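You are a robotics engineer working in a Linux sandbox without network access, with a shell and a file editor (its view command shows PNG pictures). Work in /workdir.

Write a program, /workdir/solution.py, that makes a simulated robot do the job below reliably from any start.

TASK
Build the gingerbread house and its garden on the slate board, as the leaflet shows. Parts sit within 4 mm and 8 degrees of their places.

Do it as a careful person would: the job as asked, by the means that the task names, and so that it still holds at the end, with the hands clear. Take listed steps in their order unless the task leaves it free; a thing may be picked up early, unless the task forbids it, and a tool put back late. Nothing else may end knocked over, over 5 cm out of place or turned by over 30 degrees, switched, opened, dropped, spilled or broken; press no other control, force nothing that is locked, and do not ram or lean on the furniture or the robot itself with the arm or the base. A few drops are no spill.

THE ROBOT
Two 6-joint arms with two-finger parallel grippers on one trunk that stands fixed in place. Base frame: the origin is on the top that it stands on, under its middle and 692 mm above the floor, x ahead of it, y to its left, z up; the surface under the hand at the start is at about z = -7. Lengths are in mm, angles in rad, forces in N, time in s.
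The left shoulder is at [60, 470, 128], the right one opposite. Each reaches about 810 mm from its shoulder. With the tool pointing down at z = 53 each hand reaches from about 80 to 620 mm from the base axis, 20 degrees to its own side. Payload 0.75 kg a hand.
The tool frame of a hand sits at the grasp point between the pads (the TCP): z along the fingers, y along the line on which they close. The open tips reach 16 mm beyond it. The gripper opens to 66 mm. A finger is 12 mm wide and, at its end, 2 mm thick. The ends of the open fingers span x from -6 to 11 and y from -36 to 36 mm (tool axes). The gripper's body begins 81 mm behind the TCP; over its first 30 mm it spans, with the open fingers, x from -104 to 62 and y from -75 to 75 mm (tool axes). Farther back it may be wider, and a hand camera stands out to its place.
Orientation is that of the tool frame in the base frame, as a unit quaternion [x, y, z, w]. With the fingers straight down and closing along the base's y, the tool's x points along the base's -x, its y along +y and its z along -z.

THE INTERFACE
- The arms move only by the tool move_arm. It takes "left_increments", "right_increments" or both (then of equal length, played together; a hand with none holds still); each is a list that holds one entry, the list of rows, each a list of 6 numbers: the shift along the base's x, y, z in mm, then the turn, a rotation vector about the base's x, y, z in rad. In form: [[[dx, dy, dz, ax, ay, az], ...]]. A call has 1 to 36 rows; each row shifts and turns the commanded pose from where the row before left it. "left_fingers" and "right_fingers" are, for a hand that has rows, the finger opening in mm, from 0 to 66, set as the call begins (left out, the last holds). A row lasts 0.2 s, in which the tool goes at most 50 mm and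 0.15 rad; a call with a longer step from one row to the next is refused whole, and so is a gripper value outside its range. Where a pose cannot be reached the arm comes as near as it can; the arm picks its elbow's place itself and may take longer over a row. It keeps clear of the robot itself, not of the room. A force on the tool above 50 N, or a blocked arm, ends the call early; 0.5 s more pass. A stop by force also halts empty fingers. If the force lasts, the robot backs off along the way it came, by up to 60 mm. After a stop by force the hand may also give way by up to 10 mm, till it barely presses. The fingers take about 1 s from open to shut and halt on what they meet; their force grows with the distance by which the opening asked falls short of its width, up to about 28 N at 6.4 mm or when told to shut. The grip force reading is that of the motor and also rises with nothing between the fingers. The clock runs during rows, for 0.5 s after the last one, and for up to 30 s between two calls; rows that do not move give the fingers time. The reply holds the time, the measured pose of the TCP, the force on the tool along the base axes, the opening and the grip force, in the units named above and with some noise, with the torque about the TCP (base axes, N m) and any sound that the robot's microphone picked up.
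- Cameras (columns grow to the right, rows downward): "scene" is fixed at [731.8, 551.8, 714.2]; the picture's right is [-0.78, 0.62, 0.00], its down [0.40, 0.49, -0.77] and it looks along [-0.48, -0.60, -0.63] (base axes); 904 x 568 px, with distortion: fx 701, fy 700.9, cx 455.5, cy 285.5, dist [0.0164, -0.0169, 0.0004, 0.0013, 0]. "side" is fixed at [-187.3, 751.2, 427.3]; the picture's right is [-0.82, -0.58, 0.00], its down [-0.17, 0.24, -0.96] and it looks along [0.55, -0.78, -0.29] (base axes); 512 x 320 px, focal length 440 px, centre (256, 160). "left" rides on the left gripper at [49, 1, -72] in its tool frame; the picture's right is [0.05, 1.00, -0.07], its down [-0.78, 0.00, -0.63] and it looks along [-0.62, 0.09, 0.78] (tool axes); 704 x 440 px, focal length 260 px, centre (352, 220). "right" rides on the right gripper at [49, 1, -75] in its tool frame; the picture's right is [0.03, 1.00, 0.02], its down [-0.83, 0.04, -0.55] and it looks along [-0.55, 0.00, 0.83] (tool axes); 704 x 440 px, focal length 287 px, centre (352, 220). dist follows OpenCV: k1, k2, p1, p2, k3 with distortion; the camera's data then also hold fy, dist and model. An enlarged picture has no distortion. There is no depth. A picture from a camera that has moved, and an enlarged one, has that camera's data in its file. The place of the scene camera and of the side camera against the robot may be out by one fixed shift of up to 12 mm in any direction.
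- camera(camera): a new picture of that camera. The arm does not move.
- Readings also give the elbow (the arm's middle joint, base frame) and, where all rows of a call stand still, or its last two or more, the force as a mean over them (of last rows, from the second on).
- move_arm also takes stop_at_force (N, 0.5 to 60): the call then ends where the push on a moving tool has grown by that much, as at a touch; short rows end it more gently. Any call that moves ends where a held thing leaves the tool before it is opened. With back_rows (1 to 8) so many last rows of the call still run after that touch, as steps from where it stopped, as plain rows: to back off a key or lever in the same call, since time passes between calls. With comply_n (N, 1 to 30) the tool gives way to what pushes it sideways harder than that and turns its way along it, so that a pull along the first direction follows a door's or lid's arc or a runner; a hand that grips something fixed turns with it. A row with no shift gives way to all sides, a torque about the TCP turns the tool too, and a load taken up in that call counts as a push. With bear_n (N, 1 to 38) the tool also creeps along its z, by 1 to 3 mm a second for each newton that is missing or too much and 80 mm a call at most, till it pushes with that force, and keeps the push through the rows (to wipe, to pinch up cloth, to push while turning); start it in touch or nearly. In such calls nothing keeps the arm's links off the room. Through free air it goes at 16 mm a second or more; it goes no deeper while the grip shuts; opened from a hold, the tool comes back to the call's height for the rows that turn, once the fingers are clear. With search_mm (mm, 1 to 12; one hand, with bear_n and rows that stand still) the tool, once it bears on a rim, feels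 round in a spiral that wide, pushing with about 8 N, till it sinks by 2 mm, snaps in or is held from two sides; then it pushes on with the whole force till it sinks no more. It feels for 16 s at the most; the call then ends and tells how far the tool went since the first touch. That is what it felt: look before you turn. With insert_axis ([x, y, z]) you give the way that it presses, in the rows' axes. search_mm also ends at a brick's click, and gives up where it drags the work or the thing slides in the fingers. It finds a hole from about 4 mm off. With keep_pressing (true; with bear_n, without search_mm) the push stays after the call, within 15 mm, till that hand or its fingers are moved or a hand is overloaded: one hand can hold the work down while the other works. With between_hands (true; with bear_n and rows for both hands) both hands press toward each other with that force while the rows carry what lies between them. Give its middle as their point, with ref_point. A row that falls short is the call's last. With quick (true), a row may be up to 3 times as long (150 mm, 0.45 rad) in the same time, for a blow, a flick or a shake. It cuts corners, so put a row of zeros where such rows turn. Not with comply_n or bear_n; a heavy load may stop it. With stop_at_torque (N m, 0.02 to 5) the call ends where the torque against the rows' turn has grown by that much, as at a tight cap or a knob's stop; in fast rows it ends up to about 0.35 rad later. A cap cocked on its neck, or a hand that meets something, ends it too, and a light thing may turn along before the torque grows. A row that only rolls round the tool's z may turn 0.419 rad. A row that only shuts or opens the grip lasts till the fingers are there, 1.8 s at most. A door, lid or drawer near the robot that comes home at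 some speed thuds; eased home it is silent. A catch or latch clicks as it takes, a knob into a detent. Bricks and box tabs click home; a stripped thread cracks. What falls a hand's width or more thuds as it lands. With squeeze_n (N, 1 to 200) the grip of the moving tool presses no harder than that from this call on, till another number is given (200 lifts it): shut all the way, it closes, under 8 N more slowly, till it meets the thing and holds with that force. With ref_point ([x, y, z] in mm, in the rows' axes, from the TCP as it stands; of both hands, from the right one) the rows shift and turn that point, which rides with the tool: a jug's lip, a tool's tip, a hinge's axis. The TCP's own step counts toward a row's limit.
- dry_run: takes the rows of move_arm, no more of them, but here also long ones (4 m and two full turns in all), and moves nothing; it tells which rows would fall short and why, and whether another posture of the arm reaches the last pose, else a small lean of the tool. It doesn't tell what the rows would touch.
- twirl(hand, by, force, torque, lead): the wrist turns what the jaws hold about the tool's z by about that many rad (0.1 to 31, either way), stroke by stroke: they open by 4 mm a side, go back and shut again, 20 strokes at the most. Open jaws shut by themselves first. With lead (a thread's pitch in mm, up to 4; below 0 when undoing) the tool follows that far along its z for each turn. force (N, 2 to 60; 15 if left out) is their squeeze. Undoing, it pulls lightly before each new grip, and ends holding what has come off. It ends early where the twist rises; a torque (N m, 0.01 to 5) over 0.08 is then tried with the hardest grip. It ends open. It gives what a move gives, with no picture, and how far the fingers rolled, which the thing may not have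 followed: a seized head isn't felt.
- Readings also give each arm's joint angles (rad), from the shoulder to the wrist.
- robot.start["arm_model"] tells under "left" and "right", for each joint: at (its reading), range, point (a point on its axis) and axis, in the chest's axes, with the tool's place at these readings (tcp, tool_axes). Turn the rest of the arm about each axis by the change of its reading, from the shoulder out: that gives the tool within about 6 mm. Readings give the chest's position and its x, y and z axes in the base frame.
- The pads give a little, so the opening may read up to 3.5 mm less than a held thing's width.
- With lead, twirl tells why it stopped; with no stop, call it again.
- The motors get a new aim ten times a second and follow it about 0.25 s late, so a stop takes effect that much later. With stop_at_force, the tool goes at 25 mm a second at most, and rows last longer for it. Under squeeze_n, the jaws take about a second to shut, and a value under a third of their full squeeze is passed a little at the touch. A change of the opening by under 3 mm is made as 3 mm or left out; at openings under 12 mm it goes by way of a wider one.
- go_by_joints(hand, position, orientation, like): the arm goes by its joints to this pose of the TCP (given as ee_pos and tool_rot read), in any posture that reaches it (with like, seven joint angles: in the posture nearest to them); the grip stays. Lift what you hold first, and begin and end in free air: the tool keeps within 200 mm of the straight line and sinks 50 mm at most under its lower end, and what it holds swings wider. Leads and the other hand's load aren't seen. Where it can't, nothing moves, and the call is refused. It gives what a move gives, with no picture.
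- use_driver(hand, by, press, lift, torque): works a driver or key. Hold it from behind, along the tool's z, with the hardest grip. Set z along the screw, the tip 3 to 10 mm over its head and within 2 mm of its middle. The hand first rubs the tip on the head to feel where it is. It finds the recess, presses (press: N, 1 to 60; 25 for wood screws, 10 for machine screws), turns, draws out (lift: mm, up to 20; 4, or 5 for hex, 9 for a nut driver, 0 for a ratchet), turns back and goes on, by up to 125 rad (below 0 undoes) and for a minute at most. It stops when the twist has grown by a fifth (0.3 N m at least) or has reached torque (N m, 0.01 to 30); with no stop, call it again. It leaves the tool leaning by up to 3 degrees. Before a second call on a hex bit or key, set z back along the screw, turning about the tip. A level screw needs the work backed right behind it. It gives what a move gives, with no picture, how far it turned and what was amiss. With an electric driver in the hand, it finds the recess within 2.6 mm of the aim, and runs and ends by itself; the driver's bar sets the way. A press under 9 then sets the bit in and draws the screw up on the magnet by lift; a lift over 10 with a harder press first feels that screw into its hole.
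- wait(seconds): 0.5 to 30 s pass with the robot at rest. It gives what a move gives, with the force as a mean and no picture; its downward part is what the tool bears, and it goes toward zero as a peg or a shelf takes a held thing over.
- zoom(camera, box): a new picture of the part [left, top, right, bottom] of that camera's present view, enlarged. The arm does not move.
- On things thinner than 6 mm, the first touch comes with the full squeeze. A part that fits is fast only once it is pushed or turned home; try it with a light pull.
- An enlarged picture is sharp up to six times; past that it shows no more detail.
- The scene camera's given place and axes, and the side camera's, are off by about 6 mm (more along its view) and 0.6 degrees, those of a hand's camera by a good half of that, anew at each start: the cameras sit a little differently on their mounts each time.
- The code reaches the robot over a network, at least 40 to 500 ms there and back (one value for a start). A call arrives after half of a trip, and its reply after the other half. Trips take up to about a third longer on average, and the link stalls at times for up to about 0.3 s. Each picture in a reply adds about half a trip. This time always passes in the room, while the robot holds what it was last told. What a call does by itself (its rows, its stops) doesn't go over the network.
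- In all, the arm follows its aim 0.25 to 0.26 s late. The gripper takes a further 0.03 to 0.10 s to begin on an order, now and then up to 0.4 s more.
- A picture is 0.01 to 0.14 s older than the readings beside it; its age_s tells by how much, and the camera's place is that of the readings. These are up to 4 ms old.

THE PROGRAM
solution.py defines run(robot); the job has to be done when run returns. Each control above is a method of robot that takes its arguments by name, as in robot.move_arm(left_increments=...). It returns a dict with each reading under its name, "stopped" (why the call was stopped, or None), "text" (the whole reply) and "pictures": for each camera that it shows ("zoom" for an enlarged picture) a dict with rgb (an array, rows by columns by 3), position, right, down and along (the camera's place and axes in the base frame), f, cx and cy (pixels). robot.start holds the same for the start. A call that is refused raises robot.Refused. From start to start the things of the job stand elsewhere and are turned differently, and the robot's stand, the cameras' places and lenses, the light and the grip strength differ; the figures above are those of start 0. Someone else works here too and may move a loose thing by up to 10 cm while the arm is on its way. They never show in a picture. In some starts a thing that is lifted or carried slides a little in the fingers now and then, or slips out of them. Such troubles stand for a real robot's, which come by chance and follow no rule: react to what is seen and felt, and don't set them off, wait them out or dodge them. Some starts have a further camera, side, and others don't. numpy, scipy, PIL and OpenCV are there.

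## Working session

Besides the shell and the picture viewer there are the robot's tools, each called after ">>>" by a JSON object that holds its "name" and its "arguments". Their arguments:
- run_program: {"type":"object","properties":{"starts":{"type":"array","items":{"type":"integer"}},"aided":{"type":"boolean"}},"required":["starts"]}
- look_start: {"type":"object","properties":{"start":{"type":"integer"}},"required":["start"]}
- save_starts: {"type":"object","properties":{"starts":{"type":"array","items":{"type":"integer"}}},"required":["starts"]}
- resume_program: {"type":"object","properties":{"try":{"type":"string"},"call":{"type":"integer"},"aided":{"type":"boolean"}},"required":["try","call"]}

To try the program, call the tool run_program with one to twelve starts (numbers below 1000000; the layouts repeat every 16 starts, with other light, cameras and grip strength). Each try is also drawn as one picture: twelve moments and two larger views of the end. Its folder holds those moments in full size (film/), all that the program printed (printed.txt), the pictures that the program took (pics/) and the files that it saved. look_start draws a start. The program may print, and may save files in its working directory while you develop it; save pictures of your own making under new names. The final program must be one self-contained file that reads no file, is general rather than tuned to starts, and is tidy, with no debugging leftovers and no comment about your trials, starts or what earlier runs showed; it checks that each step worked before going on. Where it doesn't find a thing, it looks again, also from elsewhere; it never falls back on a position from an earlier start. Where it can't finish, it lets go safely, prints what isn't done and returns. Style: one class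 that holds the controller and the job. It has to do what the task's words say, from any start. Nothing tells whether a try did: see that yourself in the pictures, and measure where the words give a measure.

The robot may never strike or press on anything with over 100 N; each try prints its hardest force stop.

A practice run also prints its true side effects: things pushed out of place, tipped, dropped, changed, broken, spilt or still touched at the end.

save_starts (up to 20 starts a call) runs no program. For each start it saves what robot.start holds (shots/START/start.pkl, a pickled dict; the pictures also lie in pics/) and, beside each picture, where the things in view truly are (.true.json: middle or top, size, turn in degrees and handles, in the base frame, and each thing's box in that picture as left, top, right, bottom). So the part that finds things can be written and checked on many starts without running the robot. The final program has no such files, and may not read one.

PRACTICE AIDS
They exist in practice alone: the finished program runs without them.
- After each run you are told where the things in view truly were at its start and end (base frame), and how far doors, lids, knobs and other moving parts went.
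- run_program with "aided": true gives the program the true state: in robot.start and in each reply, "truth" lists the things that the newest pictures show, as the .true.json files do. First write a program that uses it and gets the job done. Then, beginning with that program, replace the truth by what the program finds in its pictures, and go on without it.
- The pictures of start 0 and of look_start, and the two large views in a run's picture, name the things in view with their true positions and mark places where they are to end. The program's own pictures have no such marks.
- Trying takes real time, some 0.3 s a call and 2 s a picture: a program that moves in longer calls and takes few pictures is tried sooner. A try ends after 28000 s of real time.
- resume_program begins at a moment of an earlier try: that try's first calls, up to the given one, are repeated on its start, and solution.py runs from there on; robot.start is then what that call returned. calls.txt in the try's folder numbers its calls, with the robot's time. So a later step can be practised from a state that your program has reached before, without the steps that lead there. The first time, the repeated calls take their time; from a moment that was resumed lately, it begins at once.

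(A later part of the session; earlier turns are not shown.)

```bash
cd /workdir; cat src/30_image.py src/40_state.py
```

```text
# ------------------------------------------------------------------------------------------- pictures

WARMER, COOLER, BRIGHTER, DARKER, UNLIKE, LIT, NO_CUE = range(7)  # how the inside of an outline stands out
CUES = np.full((6, 6), NO_CUE)  # by the stuff inside and the stuff behind
CUES[GINGER, [TABLE, WOOD, CLIP, SLATE]] = CUES[WOOD, [TABLE, CLIP, SLATE]] = WARMER
CUES[CLIP, GINGER], CUES[CLIP, SLATE], CUES[SLATE, TABLE], CUES[SUGAR, :SUGAR] = COOLER, BRIGHTER, DARKER, UNLIKE


def camera_pose(data):
    pose = shift(data["position"])
    pose[:3, :3] = Rotation.from_matrix(np.array([data["right"], data["down"], data["along"]]).T).as_matrix()
    return pose


def tones(rgb):
    """The warmth, lightness and redness of colours, each in units of a clear contrast."""
    red, green, blue = np.moveaxis(np.log(rgb + 8), -1, 0)
    lightness = np.log(rgb[..., 0] + rgb[..., 1] + rgb[..., 2] + 45)
    return np.stack([(red - blue) / 0.9 + (red - green) / 0.22, lightness / 0.45, (red + blue - 2 * green) / 0.4], -1)


def project(picture, points):
    """The pixels and the depths of points in the base frame."""
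    local = carry(inverse(picture.pose), points)
    return local[..., :2] / np.maximum(local[..., 2:], 1) * picture.f + picture.centre, local[..., 2]


def in_frame(picture, pixels, depth, rim=5):
    return (depth > 15) & (pixels >= rim).all(-1) & (pixels < picture.size - 1 - rim).all(-1)


def pick(image, pixels):
    """The image's values at the nearest pixels."""
    columns = np.clip(pixels[..., 0] + 0.5, 0, image.shape[1] - 1).astype(np.int32)
    rows = np.clip(pixels[..., 1] + 0.5, 0, image.shape[0] - 1).astype(np.int32)
    return image[rows, columns]


def edge_candidates(picture, pixels, normals, cues, reach):
    """Looks along each normal for edges: their offsets in pixels, and how well each fits the cue."""
    offsets = np.arange(-np.ceil(reach) - 3, np.ceil(reach) + 3.1, 0.5)
    profile = 0
    for aside in (-1.5, 0, 1.5):
        at = (pixels + aside * normals[:, ::-1] * (-1, 1))[:, None] + offsets[:, None] * normals[:, None]
        profile = profile + cv2.remap(picture.rgb, at.astype(np.float32), None, cv2.INTER_LINEAR,
                                      borderMode=cv2.BORDER_REPLICATE) / 3
    slope = length(profile[:, 7:-3] - profile[:, 3:-7])
    before, here, after = slope[:, :-2], slope[:, 1:-1], slope[:, 2:]
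    peak = (here > before) & (here >= after)
    where = offsets[6:-6] + 0.25 * peak * (before - after) / np.minimum(before - 2 * here + after, -1e-6)
    shades = tones(profile)
    warm, lit, red = np.moveaxis(shades[:, 2:-10] - shades[:, 10:-2], -1, 0)
    sugar = np.maximum(red, lit)
    fit = np.choose(cues[:, None], [warm, -warm, lit + np.minimum(warm + 1.5, 0), -lit, sugar, 2 * lit])
    return where, np.clip(fit, 0, 1) ** 2 * peak * np.clip(here / 9, 0, 1)


def contrast(picture, inner, outer, cues):
    """How well the colours at pairs of pixels inside and outside an outline fit its cues, up to 1."""
    warm, lit, red = np.moveaxis(pick(picture.tones, inner) - pick(picture.tones, outer), -1, 0)
    fit = warm * np.array([1, -1, 0, 0, 0, 0])[cues] + lit * np.array([0, 0, 1, -1, 0, 1.3])[cues]
    if (cues == UNLIKE).any():
        fit = np.where(cues == UNLIKE, np.maximum(red, lit), fit)
    return np.clip(fit, -0.3, 1)


def balanced(picture):
    """The picture's colours as multiples of the pale table top's."""
    few = picture.rgb[::6, ::6].reshape(-1, 3)
    darkest = few.min(1)
    return (picture.rgb + 8) / (np.median(few[darkest > 0.6 * np.percentile(darkest, 92)], axis=0) + 8)


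def brownness(picture, least):
    """From 0 to 1: how surely each pixel is brown by at least that much."""
    red, green, blue = np.moveaxis(np.log(balanced(picture)), -1, 0)
    return np.clip(np.minimum((red - blue - least) / 0.15 + 0.5, (green - blue) / 0.1), 0, 1) * (red > green)


def stripiness(picture):
    """From 0 to 1: how surely each pixel lies among red and white stripes."""
    red, green, blue = np.moveaxis(np.log(balanced(picture)), -1, 0)
    is_red = (red - green > 0.4) & (green - blue < 0.15 * (red - green) + 0.1) & (red > -1.0)
    is_white = (np.minimum(green, blue) > -0.55) & ~is_red
    spread = picture.f / 90
    shares = [cv2.GaussianBlur(mask.astype(np.float32), (0, 0), spread) for mask in (is_red, is_white)]
    return np.clip(np.minimum(*shares) / 0.2, 0, 1)


def bare_table(picture):
    """The pixels that show the bare table: wide, smooth patches of its own colour."""
    colour = np.log(cv2.GaussianBlur(balanced(picture), (0, 0), 0.7))
    red, green, blue = np.moveaxis(colour, -1, 0)
    slope = np.hypot(cv2.Sobel(colour, -1, 1, 0), cv2.Sobel(colour, -1, 0, 1)).max(-1) / 8
    slack = 0.07 + 0.25 * np.maximum(-green, 0)
    plain = (np.abs(red - green) < slack) & (np.abs(blue - green) < slack) & (green > -0.9) & (green < 0.4)
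    plain = cv2.erode((plain & (slope < 0.028)).astype(np.uint8), np.ones((5, 5)))
    _, labels, stats, _ = cv2.connectedComponentsWithStats(plain, connectivity=4)
    wide = stats[:, cv2.CC_STAT_AREA] > 2500
    wide[0] = False
    return cv2.dilate(wide[labels].astype(np.uint8), np.ones((7, 7))) > 0


MAP_LOW, MAP_HIGH = np.array([-60.0, -640.0]), np.array([760.0, 640.0])  # the part of the table that is searched


def map_points(cell, z):
    """A level grid of points over the table, indexed by x and y."""
    xs, ys = (np.arange(low, high, cell) for low, high in zip(MAP_LOW, MAP_HIGH))
    return np.stack(np.broadcast_arrays(xs[:, None], ys[None], z), -1)


def match_clips(picture, clips, height):
    """Finds the pattern of the board's white clips. Gives the indices of those seen, their pixels, and
    the board's place and turn as complex numbers; or None."""
    cell = 2.0
    pixels, depth = project(picture, map_points(cell, height))
    seen = in_frame(picture, pixels, depth, 1)
    pale = np.log(cv2.remap(picture.rgb.min(-1), pixels.astype(np.float32), None, cv2.INTER_LINEAR) + 10)
    pale[~seen] = pale.max()
    ground = cv2.morphologyEx(pale, cv2.MORPH_OPEN, np.ones((15, 15)))
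    slate = (ground < np.percentile(pale[seen], 80) - 0.6) & (pick(brownness(picture, 0.4), pixels) < 0.5)
    _, _, stats, middles = cv2.connectedComponentsWithStats(((pale - ground > 0.75) & seen).astype(np.uint8))
    middles = middles[(stats[:, 4] > 25) & (stats[:, 2:4].max(1) < 22) & (stats[:, 2:4].min(1) > 5)]
    middles = middles[pick(cv2.blur(slate.astype(np.float32), (25, 25)), middles) > 0.6][:60]
    if len(middles) < 6:
        return None
    blobs = (middles[:, ::-1] * cell + MAP_LOW) @ (1, 1j)
    model = clips[:, :2] @ (1, 1j)
    a, b = np.nonzero(np.triu(np.abs(model[:, None] - model) > 70))
    c, d = np.nonzero(np.abs(blobs[:, None] - blobs) > 50)
    factors = (blobs[d] - blobs[c])[:, None] / (model[b] - model[a])
    i, j = np.nonzero(np.abs(np.log(np.abs(factors))) < 0.22)
    if not len(i):
        return None
    factors, places = factors[i, j], blobs[c[i]] - factors[i, j] * model[a[j]]
    misses = np.min([np.abs(places[:, None] + factors[:, None] * model - blob) for blob in blobs], 0)
    best = np.argmax(np.exp(-0.5 * (misses / 6) ** 2).sum(1))
    found = np.flatnonzero(misses[best] < 11)
    if len(found) < 7:
        return None
    nearest = blobs[np.abs((places[best] + factors[best] * model[found])[:, None] - blobs).argmin(1)]
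    spots = project(picture, np.c_[nearest.real, nearest.imag, np.full(len(found), height)])[0]
    return Record(picture=picture, found=found, pixels=spots, place=places[best], factor=factors[best])


# ---------------------------------------------------------------------------------------- the builder

# Standard deviations, as shifts along and turns about a thing's own axes.
ON_TABLE = np.array([6, 6, 0.2, 0.001, 0.001, 0.04])
NUDGED = np.array([0.7, 0.7, 0, 0, 0, 0.004])
IN_SLOT = np.array([1.5, 0.4, 0.2, 0.015, 0.003, 0.006])
IN_HAND = np.array([2.0, 0.6, 2.0, 0.015, 0.035, 0.015])
IN_PLACE = np.array([1.0, 0.7, 1.0, 0.03, 0.01, 0.012])
LYING = np.array([3, 3, 2, 0.04, 0.04, 0.04])
ROOM_CELL = 8.0
BERTH = 16.0  # the clearance that is kept on long ways
OPENING, STANDOFF = 18.0, 42.0  # the fingers' opening round a part, and from how far they come to it
SQUEEZE = 14.0
JOINT_NOISE = np.array([0.7, 0.7, 0.7, 1.0, 1.0, 1.0]) * 1e-3
ARM_ERRORS = np.r_[[0.045] * 6,  # the joints' zeros
                   0, 0.012, 0.008, 0.005, 0.005, 0,  # their give under the arm's weight
                   4, 4, 4, 0.008, 0.008, 0,  # the place of the shoulder
                   3.5, 3.5, 3.5, 0.006, 0.006, 0.006,  # the seat of the hand's camera
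                   JOINT_NOISE]  # what the joints' readings miss just now
# The left hand's stations for looking over the table: x, y, z, and its heading, lean and roll in degrees.
STATIONS = [(190, 220, 320, 100, 28, 0), (280, 240, 320, 55, 25, 10), (190, 210, 310, -10, 8, -12),
            (310, 210, 310, -90, 12, 0), (330, 210, 320, -150, 25, -15), (310, 330, 320, -185, 38, 0)]


class Builder:
    """The controller and the job."""

    def __init__(self, robot):
        self.robot = robot
        self.random = np.random.default_rng(0)
        self.shapes = kit_shapes()
        self.hand_outline = prism(HAND_OUTLINE, 1, TABLE, spacing=50)
        self.state, self.covariance = np.array([1.0, -6.0]), np.diag([0.04, 8.0]) ** 2
        self.cameras = {}
        self.arms = [self.make_arm("left", 1), self.make_arm("right", -1)]
        for name, data in robot.start["pictures"].items():
            arm = next((arm for arm in self.arms if arm.name == name), None)
            self.cameras[name] = Record(
                name=name, arm=arm, f=data["f"], centre=np.array([data["cx"], data["cy"]]),
                size=np.array(data["rgb"].shape[1::-1]),
                mount=(inverse(self.as_read(arm, arm.q)) if arm else np.eye(4)) @ camera_pose(data),
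                index=arm.index[18:24] if arm else self.add_states([6, 6, 9, 0.012, 0.012, 0.012]))
        self.things = []  # those whose places are known
        self.room = self.vacant = None
        self.board, self.candy, self.trial = map(self.add_thing, ("board", "candy stick", "fence"))
        self.racks = [self.add_thing("wide rack"), self.add_thing("narrow rack")]
        for rack in self.racks:
            rack.stock = [self.add_thing(kind) for kind in rack.shape.contents]
        self.parts = self.racks[0].stock + self.racks[1].stock + [self.candy]
        self.places = [Record(step=step, kind=kind, pose=pose, gates=gates, part=None)
                       for step, entries in enumerate(LEAFLET) for kind, pose, gates in entries]

    def make_arm(self, name, side):
        arm = Record(name=name, side=side, shoulder=shift(SHOULDER * (1, side, 1)), held=None,
                     index=self.add_states(ARM_ERRORS), lead_doubt=100.0, claim=np.zeros((0, 6)))
        self.read(arm, self.robot.start)
        arm.command = shift(self.as_read(arm, arm.q)[:3, 3]) @ turn(1, np.pi)
        arm.lead = step_between(self.aim(arm, arm.q, 0), arm.command)
        return arm

    def read(self, arm, reply):
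        mirror = np.array([-arm.side, 1, 1, -arm.side, 1, -arm.side])
        arm.q = np.delete(reply[arm.name + "_joint angles"], 2) * mirror
        arm.gap = reply[arm.name + "_finger_gap"]
        frames = link_frames(arm.q)
        axes = frames[range(6), :3, JOINT_AXES]
        torques = (np.cross(axes, frames[3, :3, 3] - frames[:, :3, 3]) @ reply[arm.name + "_ft_force"] / 1000
                   + axes @ reply[arm.name + "_wrist_torque"])
        arm.effort = (TARE * joint_loads(arm.q) - torques) / STIFFNESS  # how far each motor pulls ahead of its joint

    def other(self, arm):
        return self.arms[arm is self.arms[0]]

    # ------------------------------------------------------------------------------- the filter's state

    @property
    def scale(self):
        return self.state[0]

    @property
    def table(self):
        return self.state[1]

    def add_states(self, deviations):
        index = len(self.state) + np.arange(len(deviations))
        self.state = np.pad(self.state, (0, len(index)))
        self.covariance = np.pad(self.covariance, (0, len(index)))
        self.loosen(index, deviations)
        return index

    def loosen(self, index, deviations):
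        self.covariance[index, index] += np.square(deviations)

    def forget(self, index, deviations):
        self.state[index] = self.covariance[index] = self.covariance[:, index] = 0
        self.loosen(index, deviations)

    def add_thing(self, kind):
        return Record(kind=kind, shape=self.shapes[kind], index=self.add_states(np.zeros(6)), on=None, arm=None)

    def put(self, thing, pose, deviations, on=None, arm=None, pivot=np.zeros(3)):
        """Takes the thing to be at this pose, riding on another thing, in a hand or on the table."""
        self.remove(thing)
        self.things.append(thing)
        thing.on, thing.arm, thing.pivot = on, arm, pivot
        thing.seat = inverse(self.carrier_pose(thing)) @ pose @ shift(pivot)
        if on:
            thing.seat[:3, 3] /= self.scale
        if arm:
            arm.held = thing
        self.forget(thing.index, deviations)

    def remove(self, thing):
        """Takes the thing's whereabouts to be unknown."""
        self.things = [other for other in self.things if other is not thing]
        if thing.arm:
            thing.arm.held = None
        thing.on = thing.arm = None

    def riders(self, thing):
        return [other for other in self.things if other.on is thing]

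    def as_read(self, arm, q):
        """The tool's pose as the robot itself reckons it from these joint readings."""
        return arm.shoulder @ link_frames(q)[..., 5, :, :]

    def joint_errors(self, arm, q):
        errors = self.state[arm.index]
        return errors[:6] + errors[6:12] * joint_loads(q) + errors[24:]

    def arm_base(self, arm):
        return arm.shoulder @ twist(self.state[arm.index[12:18]])

    def links(self, arm, q):
        """Where the links truly are at these joint readings."""
        return self.arm_base(arm) @ link_frames(q + self.joint_errors(arm, q))

    def tool(self, arm):
        return self.links(arm, arm.q)[5]

    def joints_for(self, arm, tool):
        """The joint readings at which the tool truly has this pose, or these poses."""
        q = solve_joints(inverse(self.arm_base(arm)) @ tool)
        return q - self.joint_errors(arm, q - self.state[arm.index[:6]])

    def carrier_pose(self, thing):
        return self.pose(thing.on) if thing.on else self.tool(thing.arm) if thing.arm else shift(self.table * Z)

    def sized(self, pose):
        """A pose whose place is given at the kit's nominal size, at its true size."""
        return shift(pose[:3, 3] * (self.scale - 1)) @ pose

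    def pose(self, thing):
        seat = self.sized(thing.seat) if thing.on else thing.seat
        return self.carrier_pose(thing) @ seat @ twist(self.state[thing.index]) @ shift(-thing.pivot)

    def model(self, thing):
        """Maps the thing's nominal shape into the base frame."""
        return self.pose(thing) * (self.scale, self.scale, self.scale, 1)

    def middle(self, thing):
        return carry(self.model(thing), thing.shape.middle)

    def lens_pose(self, camera, q=None):
        base = self.links(camera.arm, camera.arm.q if q is None else q)[5] if camera.arm else np.eye(4)
        return base @ camera.mount @ twist(self.state[camera.index])

    def tool_motion(self, arm, q):
        """How the tool moves with each entry of the state: six rows of a twist and one of growth."""
        links = self.links(arm, q)
        axes = links[range(6), :3, JOINT_AXES]
        joints = np.r_[np.cross(links[:, :3, 3], axes).T, axes.T]
        motion = np.zeros((7, len(self.state)))
        motion[:6, arm.index] = np.c_[joints, joints * joint_loads(q), adjoint(self.arm_base(arm)),
                                      np.zeros((6, 6)), joints]
        return motion

    def lens_motion(self, picture):
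        camera = picture.camera
        motion = self.tool_motion(camera.arm, picture.q) if camera.arm else np.zeros((7, len(self.state)))
        motion[:6, camera.index] = adjoint(picture.pose)
        return motion

    def thing_motion(self, thing):
        pose = self.pose(thing)
        if thing.on:
            motion = self.thing_motion(thing.on)
        else:
            motion = self.tool_motion(thing.arm, thing.arm.q) if thing.arm else np.zeros((7, len(self.state)))
            motion[2, 1] = not thing.arm
            motion[[0, 1, 2, 6], 0] = np.r_[-pose[:3, 3], 1] / self.scale
        motion[:6, thing.index] = adjoint(pose @ shift(thing.pivot))
        return motion

    def correct(self, prior, tracks):
        """One Kalman step from the prior state; gives the new state and its covariance."""
        information, pull = np.zeros_like(self.covariance), np.zeros_like(prior)
        for track in tracks:
            weighted = track.rows.T * track.weights
            gathered = weighted @ track.rows @ track.motion
            information += track.motion.T @ gathered
            pull += track.motion.T @ (weighted @ track.offsets + gathered @ (track.state - prior))
        covariance = np.linalg.solve(np.eye(len(prior)) + self.covariance @ information, self.covariance)
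        return prior + covariance @ pull, (covariance + covariance.T) / 2
```

```bash
cd /workdir; cat src/50_see.py src/60_find.py
```

```text
    # ------------------------------------------------------------------------------------------ seeing

    def snap(self, name, points=None, rim=25):
        """A picture from a camera, enlarged onto the points if any are given; None if it can't see them."""
        camera = self.cameras[name]
        pose = self.lens_pose(camera)
        low, high = np.zeros(2), camera.size
        if points is not None:
            pixels, depth = project(Record(pose=pose, f=camera.f, centre=camera.centre), points)
            if not in_frame(camera, pixels, depth).any():
                return None
            half = np.maximum(np.ptp(pixels, axis=0) / 2 + rim * camera.f / max(depth.mean(), 50), camera.size / 12)
            half = camera.size * min((half / camera.size).max(), 0.5)
            middle = np.clip((pixels.min(0) + pixels.max(0)) / 2, half, camera.size - half)
            low, high = middle - half, middle + half
        data = self.robot.zoom(camera=name, box=[int(round(v)) for v in (*low, *high)])["pictures"]["zoom"]
        return self.develop(camera, data)

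    def develop(self, camera, data):
        rgb = cv2.GaussianBlur(np.asarray(data["rgb"], np.float32), (0, 0), 0.7)
        return Record(camera=camera, rgb=rgb, tones=tones(rgb), f=data["f"],
                      centre=np.array([data["cx"], data["cy"]]) - 0.5, size=np.array(rgb.shape[1::-1]),
                      q=camera.arm.q if camera.arm else None, stands=self.stands(), pose=self.lens_pose(camera))

    def stands(self):
        return [(arm, arm.q, arm.gap) for arm in self.arms]

    def behind_robot(self, eye, points, stands):
        """Which of the points the arms hide from the eye."""
        hidden = np.zeros(len(points), bool)
        for arm, q, gap in stands:
            back = inverse(self.links(arm, q))
            eyes, ends = carry(back, eye), carry(back, points)
            own = length(eyes[5]) < 110
            for link, planes in LINK_SOLIDS[:5] if own else LINK_SOLIDS:
                hidden |= crosses(planes, eyes[link], ends[link], 5)
            for side, planes in FINGER_SOLIDS:
                hidden |= crosses(planes, eyes[5] - Y * side * gap / 2, ends[5] - Y * side * gap / 2, 1.2 if own else 2.5)
        return hidden

    def first_hits(self, eye, points):
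        """How far behind each point the eye's ray meets a thing (below 0: before it), and its stuff."""
        first, stuff = np.full(len(points), np.inf), np.full(len(points), TABLE)
        for thing in self.things:
            back = inverse(self.model(thing))
            at, met = shape_hits(thing.shape, carry(back, eye), (points - eye) @ back[:3, :3].T)
            first, stuff = np.minimum(at, first), np.where(at < first, met, stuff)
        return (first - 1) * length(points - eye), stuff

    def edge_points(self, thing, eye, samples):
        """Where these samples of the thing's edges show from the eye, and their normals across the view.
        A normal leads out of the thing, or at a crease away from the face that looks upwards."""
        model = self.model(thing)
        point, along, first, second = np.moveaxis(thing.shape.edges[samples] @ model[:3, :3].T / self.scale, 1, 0)
        point = point * self.scale + model[:3, 3]
        view = unit(point - eye)
        crease = dot(first, view) * dot(second, view) > 0
        outward = np.where(crease[:, None], np.sign(first - second)[:, 2:] * (second - first), first + second)
        normal = unit(np.cross(along, view))
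        normal *= np.sign(dot(normal, outward))[:, None]
        bulge = np.where(crease[:, None], unit(first + second), normal) - (first + second) / (1 + dot(first, second))[:, None]
        return point + thing.shape.bevel[samples, None] * self.scale * bulge, normal

    def outlines(self, picture, things, most=140):
        """For each of the things, the samples of its edges that should stand out in the picture."""
        eye, drafts = picture.pose[:3, 3], []
        for thing in things:
            model = self.model(thing)
            point, along, first, second = np.moveaxis(thing.shape.edges, 1, 0)
            view, up = unit(point - carry(inverse(model), eye)), unit(model[2, :3])
            shown = np.array([dot(first, view), dot(second, view)])
            rise = np.array([first @ up, second @ up])
            lit = ((rise > 0.6) & (shown < -0.25)).any(0)
            crease = lit & (shown < -0.2).all(0) & (rise.min(0) < 0.3) & np.isin(thing.shape.stuff, (GINGER, WOOD))
            pixels, depth = project(picture, carry(model, point))
            samples = np.flatnonzero(((shown[0] * shown[1] < 0) | crease) & (np.abs(dot(along, view)) < 0.95)
                                     & in_frame(picture, pixels, depth) & (depth < 2.2 * picture.f))
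            limit = most * (2 + 3 * (len(thing.shape.solids) > 1))
            if len(samples) > limit:
                samples = samples[np.linspace(0, len(samples) - 1, limit).astype(int)]
            if len(samples):
                drafts.append((thing, samples, crease[samples], lit[samples], *self.edge_points(thing, eye, samples)))
        if not drafts:
            return []
        beside = np.concatenate([point + 1.2 * normal * ~crease[:, None] for _, _, crease, _, point, normal in drafts])
        gaps, stuffs = self.first_hits(eye, beside)
        gaps[self.behind_robot(eye, beside, picture.stands)] = -np.inf
        cuts, found = np.cumsum([len(draft[1]) for draft in drafts])[:-1], []
        for (thing, samples, crease, lit, point, normal), gap, behind in zip(drafts, np.split(gaps, cuts), np.split(stuffs, cuts)):
            stuff = thing.shape.stuff[samples]
            step = crease | (lit & (behind == stuff) & (gap > 3) & (stuff != CLIP))
            cues = np.where(step, LIT, CUES[stuff, behind])
            kept = (cues != NO_CUE) & (gap > np.where(stuff == CLIP, 2, -2))
            if kept.sum() >= 4:
                found.append(Record(thing=thing, picture=picture, samples=samples[kept], cues=cues[kept],
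                                    points=point[kept], normals=normal[kept]))
        return found

    def linearise(self, track):
        """Works out how the track's points move across their normals, in pixels, as the state changes."""
        picture = track.picture
        track.pixels, depth = project(picture, track.points)
        flat = (track.normals @ picture.pose[:3, :3])[:, :2]
        track.across, track.grain = unit(flat), picture.f / depth
        gain = track.normals * (track.grain / length(flat))[:, None]
        track.rows = np.c_[gain, np.cross(track.points, gain), dot(gain, track.points)]
        track.motion = self.thing_motion(track.thing) - self.lens_motion(picture)
        track.state = self.state

    def fuse(self, pictures, things):
        """Fits the state to the things' outlines in the pictures. Each thing is left with the count of its
        edge samples that should show and the share that did; things that don't match are left out."""
        for picture in pictures:
            picture.pose = self.lens_pose(picture.camera, picture.q)
        tracks = [track for picture in pictures for track in self.outlines(picture, things)]
        prior = self.state
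        for thing in things:
            thing.shown, thing.matched = 0, 0.0
        while tracks:
            covariance = self.settle_tracks(pictures, tracks)
            for thing in things:
                hits = [track.hits for track in tracks if track.thing is thing]
                if hits:
                    thing.shown, thing.matched = sum(map(len, hits)), np.concatenate(hits).mean()
            sound = [track for track in tracks if track.thing.matched > 0.4]
            if len(sound) == len(tracks):
                self.covariance = covariance
                break
            tracks, self.state = sound, prior
        for picture in pictures:
            picture.pose = self.lens_pose(picture.camera, picture.q)
        return tracks

    def settle_tracks(self, pictures, tracks):
        """Draws the outlines onto the edges near them, with an ever narrower reach."""
        prior = self.state
        for round_, breadth in enumerate(np.geomspace(1.3, 0.06, 9)):
            for picture in pictures if round_ % 3 == 0 else ():
                picture.pose = self.lens_pose(picture.camera, picture.q)
            for track in tracks:
                if round_ % 3 == 0:
                    track.points, track.normals = self.edge_points(track.thing, track.picture.pose[:3, 3], track.samples)
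                    self.linearise(track)
                    doubt = track.motion @ self.covariance @ track.motion.T
                    track.doubt = np.minimum(np.sqrt(np.abs(dot(track.rows @ doubt, track.rows))), 16)
                    track.noise = np.hypot(0.45, 0.15 * track.grain)
                    reach = (2.2 * breadth * track.doubt + 3 * track.noise).max() + 1
                    track.where, track.fit = edge_candidates(track.picture, track.pixels, track.across, track.cues, reach)
                width = np.hypot(1.5 * track.noise, breadth * track.doubt)
                expected = track.rows @ (track.motion @ (self.state - track.state))
                votes = track.fit * np.exp(-0.5 * ((track.where - expected[:, None]) / width[:, None]) ** 2)
                total = votes.sum(1)
                track.offsets, track.hits = dot(votes, track.where) / (total + 1e-12), total > 0.12
                track.weights = total / (total + 0.15) * (1.5 / width) ** 2 / (1 + len(total) / 40)
            self.state, covariance = self.correct(prior, tracks)
        return covariance

    def outline_scores(self, tracks, motions, width):
        """For each rigid motion of the tracks' outlines, the summed contrast across them."""
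        total = np.zeros(len(motions))
        for track in tracks:
            picture = track.picture
            reach = np.maximum(width, 1.3 * length(track.points - picture.pose[:3, 3]) / picture.f)[:, None]
            lens = np.c_[np.eye(3)[:, :2] * picture.f, np.r_[picture.centre, 1]] @ inverse(picture.pose)[:3]
            views = (lens @ motions).astype(np.float32).reshape(-1, 4)
            pixels = []
            for points in (track.points - reach * track.normals, track.points + reach * track.normals):
                seen = (views @ np.c_[points, np.ones(len(points))].T.astype(np.float32)).reshape(len(motions), 3, -1)
                pixels.append(np.moveaxis(seen[:, :2] / np.maximum(seen[:, 2:], 1), 1, -1))
            total += contrast(picture, *pixels, track.cues).sum(1)
        return total

    def search(self, things, pictures, frame, spread, count=1200):
        """The rigid motion of the things, within about this spread along and about the frame's axes, that
        lays their outlines best on the pictures; and the mean contrast there."""
        tracks = [track for picture in pictures for track in self.outlines(picture, things, 25 + 60 // len(things))]
        if not tracks:
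            return np.eye(4), 0.0
        tries = self.random.uniform(-1, 1, (count, 6)) * spread
        tries[0] = 0
        for width, share in ((3.0, 0.15), (2.2, 0.08), (1.5, 0.04), (1.0, 0.02), (0.7, 0)):
            scores = self.outline_scores(tracks, frame @ twist(tries) @ inverse(frame), width)
            best = tries[np.argsort(-scores)[:10]]
            tries = np.r_[best, np.repeat(best, 18, 0) + self.random.normal(size=(180, 6)) * spread * share]
        return frame @ twist(best[0]) @ inverse(frame), scores.max() / sum(len(track.cues) for track in tracks)

    # ----------------------------------------------------------------------------------------- finding

    def find_board(self, pictures):
        """Finds the board by its clips, and fits the arms' and cameras' errors to where they show."""
        clips = self.board.shape.clips
        matches = [match_clips(picture, clips, self.table + SLAB + 6) for picture in pictures]
        matches = [match for match in matches if match]
        groups = [[b for b in matches if abs(a.place - b.place) < 130 and abs(np.angle(a.factor / b.factor)) < 0.4]
                  for a in matches]
        matches = max(groups, key=lambda group: sum(len(match.found) for match in group), default=[])
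        if sum(len(match.found) for match in matches) < 10:
            return False
        place, factor = np.mean([(match.place, match.factor) for match in matches], 0)
        self.put(self.board, shift((place.real, place.imag, self.table)) @ turn(2, np.angle(factor)),
                 ON_TABLE * (8, 8, 1, 1, 1, 4))
        prior = self.state
        for tolerance in (100, 30, 10, 5, 3, 3):
            tracks = []
            for match in matches:
                picture = match.picture
                picture.pose = self.lens_pose(picture.camera, picture.q)
                points = np.repeat(carry(self.model(self.board), clips[match.found]), 2, 0)
                axes = np.tile(picture.pose[:3, :2].T, (len(match.found), 1))
                track = Record(thing=self.board, picture=picture, points=points,
                               normals=unit(np.cross(axes, points - picture.pose[:3, 3])))
                self.linearise(track)
                track.offsets = dot(np.repeat(match.pixels, 2, 0) - track.pixels, track.across)
                track.weights = 0.25 / (1 + (track.offsets / tolerance) ** 2)
                tracks.append(track)
            self.state, covariance = self.correct(prior, tracks)
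        self.covariance = covariance
        self.fuse_each([match.picture for match in matches], [self.board])
        for picture in pictures:
            picture.pose = self.lens_pose(picture.camera, picture.q)
        return True

    def fuse_each(self, pictures, things):
        """Fuses pictures that were taken at different stands of the arms."""
        for picture in pictures:
            self.fuse([picture], things)
            for arm in self.arms:
                self.forget(arm.index[24:], JOINT_NOISE)

    def unhidden(self, picture):
        """A mask, eight times coarser than the picture, of where no arm is in the way."""
        if not hasattr(picture, "clear"):
            pixels = np.stack(np.meshgrid(*(np.arange(0, n + 8, 8) for n in picture.size)), -1)
            rays = np.insert((pixels - picture.centre) / picture.f, 2, 1, axis=-1).reshape(-1, 3)
            hidden = self.behind_robot(picture.pose[:3, 3], carry(picture.pose, 3000 * rays), picture.stands)
            picture.clear = ~ndimage.binary_dilation(hidden.reshape(pixels.shape[:2]))
        return picture.clear

    def level_map(self, pictures, images, cell, height):
        """The mean of the images over a level grid at this height, from those pictures that see it."""
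        points, total, count = map_points(cell, self.table + height), 0.1, 0.4
        for picture, image in zip(pictures, images):
            pixels, depth = project(picture, points)
            seen = in_frame(picture, pixels, depth, 1) & pick(self.unhidden(picture), pixels / 8)
            total, count = total + seen * pick(image, pixels), count + seen
        return (total / count).astype(np.float32)

    def likely_poses(self, layers, cell, reach, turns, count):
        """The level poses at which templates fit their maps best. Each layer is a map and a function that
        gives the signed distance of points (x, y) from the thing's section at that height."""
        span = np.arange(-(reach // cell), reach // cell + 1) * cell
        grid = np.stack(np.meshgrid(span, span, indexing="ij"), -1)
        scores = []
        for yaw in turns:
            score = 0
            for image, section in layers:
                distance = section(grid @ turn(2, yaw)[:2, :2])
                inside, around = distance <= 0, (distance > 3) & (distance < 18)
                kernel = inside / max(inside.sum(), 1) - 0.6 * around / around.sum()
                score = score + cv2.filter2D(image, -1, kernel.astype(np.float32), borderType=cv2.BORDER_CONSTANT)
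            scores.append(score / len(layers))
        scores = np.array(scores)
        peaks = np.argwhere((scores == ndimage.maximum_filter(scores, (5, 9, 9), mode="wrap")) & (scores > 0.25))
        peaks = peaks[np.argsort(-scores[tuple(peaks.T)])[:count]]
        return [(scores[k, i, j], shift((*(MAP_LOW + (i * cell, j * cell)), self.table)) @ turn(2, turns[k]))
                for k, i, j in peaks]

    def find_rack(self, rack, pictures):
        """Finds a rack as a brown oblong of its size; whatever stands in it moves with it."""
        half = rack.shape.high[:2] * self.scale
        images = [cv2.morphologyEx(brownness(picture, 0.3), cv2.MORPH_CLOSE, np.ones((7, 7))) for picture in pictures]
        layers = [(self.level_map(pictures, images, 5, height * self.scale) ** 2, lambda xy: (np.abs(xy) - half).max(-1))
                  for height in (3, RACK_TOP)]
        before = self.pose(rack) if self.riders(rack) else None
        others = [self.middle(other) for other in self.racks if other is not rack and self.knows(other)]
        results = []
        for fit, pose in self.likely_poses(layers, 5, 175, np.arange(36) * np.pi / 36, 8):
            if any(length(pose[:3, 3] - other) < 110 for other in others) or len(results) == 3:
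                continue
            if before is not None and pose[:3, 0] @ before[:3, 0] < 0:
                pose = pose @ turn(2, np.pi)
            self.put(rack, pose, ON_TABLE)
            motion, score = self.search([rack] + self.riders(rack), self.best_views(pictures, rack, 5), pose,
                                        (16, 16, 0, 0, 0, 0.1), 800)
            results.append((score + fit, score, motion @ pose))
        _, score, pose = max(results, key=lambda result: result[0], default=(0, 0, before))
        if pose is not None:
            self.put(rack, pose, ON_TABLE * (0.3, 0.3, 1, 1, 1, 0.4))
        return score > 0.2

    def knows(self, thing):
        return among(thing, self.things)

    def best_views(self, pictures, thing, count):
        """Those of the pictures that show the most of the thing."""
        points = carry(self.model(thing), self.random.uniform(thing.shape.low, thing.shape.high, (60, 3)))

        def worth(picture):
            pixels, depth = project(picture, points)
            seen = in_frame(picture, pixels, depth) & pick(self.unhidden(picture), pixels / 8)
            return (seen * np.minimum(picture.f / np.maximum(depth, 50), 1.5)).mean()
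        return [picture for picture in sorted(pictures, key=worth, reverse=True)[:count] if worth(picture) > 0.1]

    def read_rack(self, rack, parts, pictures):
        """Works out which of the parts stands in which slot of the rack, and where along it. Gives the
        lead of that reading over the next best one."""
        slots = [self.pose(rack) @ self.sized(shift((0, y, RACK_FLOOR))) for y in rack.shape.slots]
        kinds = sorted({part.kind for part in parts})
        standing_in = {}
        for _ in range(3):
            scores, poses = np.zeros((len(slots), len(parts))), {}
            for (i, base), kind in itertools.product(enumerate(slots), kinds):
                things, self.trial.shape = self.things, self.shapes[kind]
                self.things = [thing for thing in things if thing is not standing_in.get(i)
                               and (standing_in or thing.on is not rack)]
                self.put(self.trial, base, np.zeros(6))
                tracks = [track for picture in pictures for track in self.outlines(picture, [self.trial], 400)]
                self.things = things
                offsets = np.arange(-30, 30.1, 0.75)
                tries = base @ shift(np.outer(offsets, X))
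                fits = self.outline_scores(tracks, tries @ inverse(base), 1.3) - 0.25 * np.abs(offsets)
                poses[i, kind] = tries[fits.argmax()]
                scores[i, [part.kind == kind for part in parts]] = fits.max() - 0.35 * sum(len(t.cues) for t in tracks)
            rows, columns = linear_sum_assignment(-scores)
            settled = all(i in standing_in and standing_in[i].kind == parts[j].kind for i, j in zip(rows, columns))
            standing_in = {i: parts[j] for i, j in zip(rows, columns)}
            for i, part in standing_in.items():
                self.put(part, poses[i, part.kind], IN_SLOT, on=rack)
            if settled:
                break
        return min(scores[i, j] + scores[k, m] - scores[i, m] - scores[k, j] for (i, j), (k, m)
                   in itertools.combinations(zip(rows, columns), 2) if parts[j].kind != parts[m].kind)

    def find_candy(self, pictures):
        """Finds the candy stick as a strip of red and white stripes."""
        candy, half = self.candy, np.array([62, 5]) * self.scale
        images = [stripiness(picture) for picture in pictures]
        results = []
        for lift in (0, 8, 18, 28):
            layer = self.level_map(pictures, images, 4, lift + CANDY_RADIUS), lambda xy: (np.abs(xy) - half).max(-1)
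            results += [(fit, shift(lift * Z) @ pose)
                        for fit, pose in self.likely_poses([layer], 4, 88, np.arange(36) * np.pi / 36, 1)]
        if not results:
            return False
        pose, pivot = max(results, key=lambda result: result[0])[1], candy.shape.middle * self.scale
        self.put(candy, pose, LYING, pivot=pivot)
        views = self.best_views(pictures, candy, 6)
        motion, score = self.search([candy], views, pose @ shift(pivot), (10, 5, 5, 0, 0.18, 0.08))
        self.put(candy, motion @ pose, LYING * (1, 0.5, 1, 0, 1, 1), pivot=pivot)
        self.fuse_each(views, [candy])
        return score > 0.35

    def map_room(self, pictures):
        """Maps whatever else stands on the table. Space counts as free where the cameras see through it to
        the bare table or to a known thing; what is left over unexplained ground is in the way."""
        ground = map_points(ROOM_CELL, self.table)
        heights = (np.arange(60) + 0.5) * ROOM_CELL
        if self.vacant is None:
            self.vacant = np.zeros(ground.shape[:2] + heights.shape, np.float32)
        for picture in pictures:
            through = np.where(bare_table(picture), np.float32(np.inf), np.float32(0))
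            for thing in self.things:
                pixels, depth = project(picture, carry(self.model(thing), thing.shape.edges[::3, 0]))
                if depth.min() > 30:
                    patch = np.zeros(through.shape, np.uint8)
                    cv2.fillConvexPoly(patch, cv2.convexHull(pixels.astype(np.int32)), 1)
                    through = np.maximum(through, cv2.dilate(patch, np.ones((9, 9))) * np.float32(depth.max()))
            i, j, k = np.nonzero(self.vacant < 2)
            pixels, depth = project(picture, ground[i, j] + np.outer(heights[k], Z))
            seen = in_frame(picture, pixels, depth, 1) & pick(self.unhidden(picture), pixels / 8)
            self.vacant[i, j, k] += seen * np.where(depth < pick(through, pixels), 1, -0.2)
        filled = self.vacant < 0.3
        for thing in self.things:
            local = carry(inverse(self.model(thing)), ground + Z * (self.middle(thing)[2] - self.table))
            filled[(np.maximum(thing.shape.low - local, local - thing.shape.high) < 14).all(-1)] = False
        footing = ndimage.binary_opening(filled[..., 1] & filled[..., 2], np.ones((3, 3)))
        filled &= ndimage.binary_dilation(footing, iterations=2)[..., None] & (self.vacant < 0)
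        filled = ndimage.binary_opening(filled, np.ones((2, 2, 2)))
        rooted = ndimage.binary_propagation(filled & (heights < 40), mask=ndimage.binary_dilation(filled, iterations=2))
        self.skyline = ((filled & rooted) * heights).max(-1)
        self.skyline[(ground[..., 0] < 180) & (np.abs(ground[..., 1]) > 325)] = 10
        self.skyline[length(ground[..., :2] - (-7, 0)) < 56] = 105
        pole = length(ground[..., None, :2] - np.outer(10 - 0.266 * heights, X[:2])) < 22
        self.room = ndimage.distance_transform_edt((heights > self.skyline[..., None]) & ~pole) * ROOM_CELL - ROOM_CELL / 2
```

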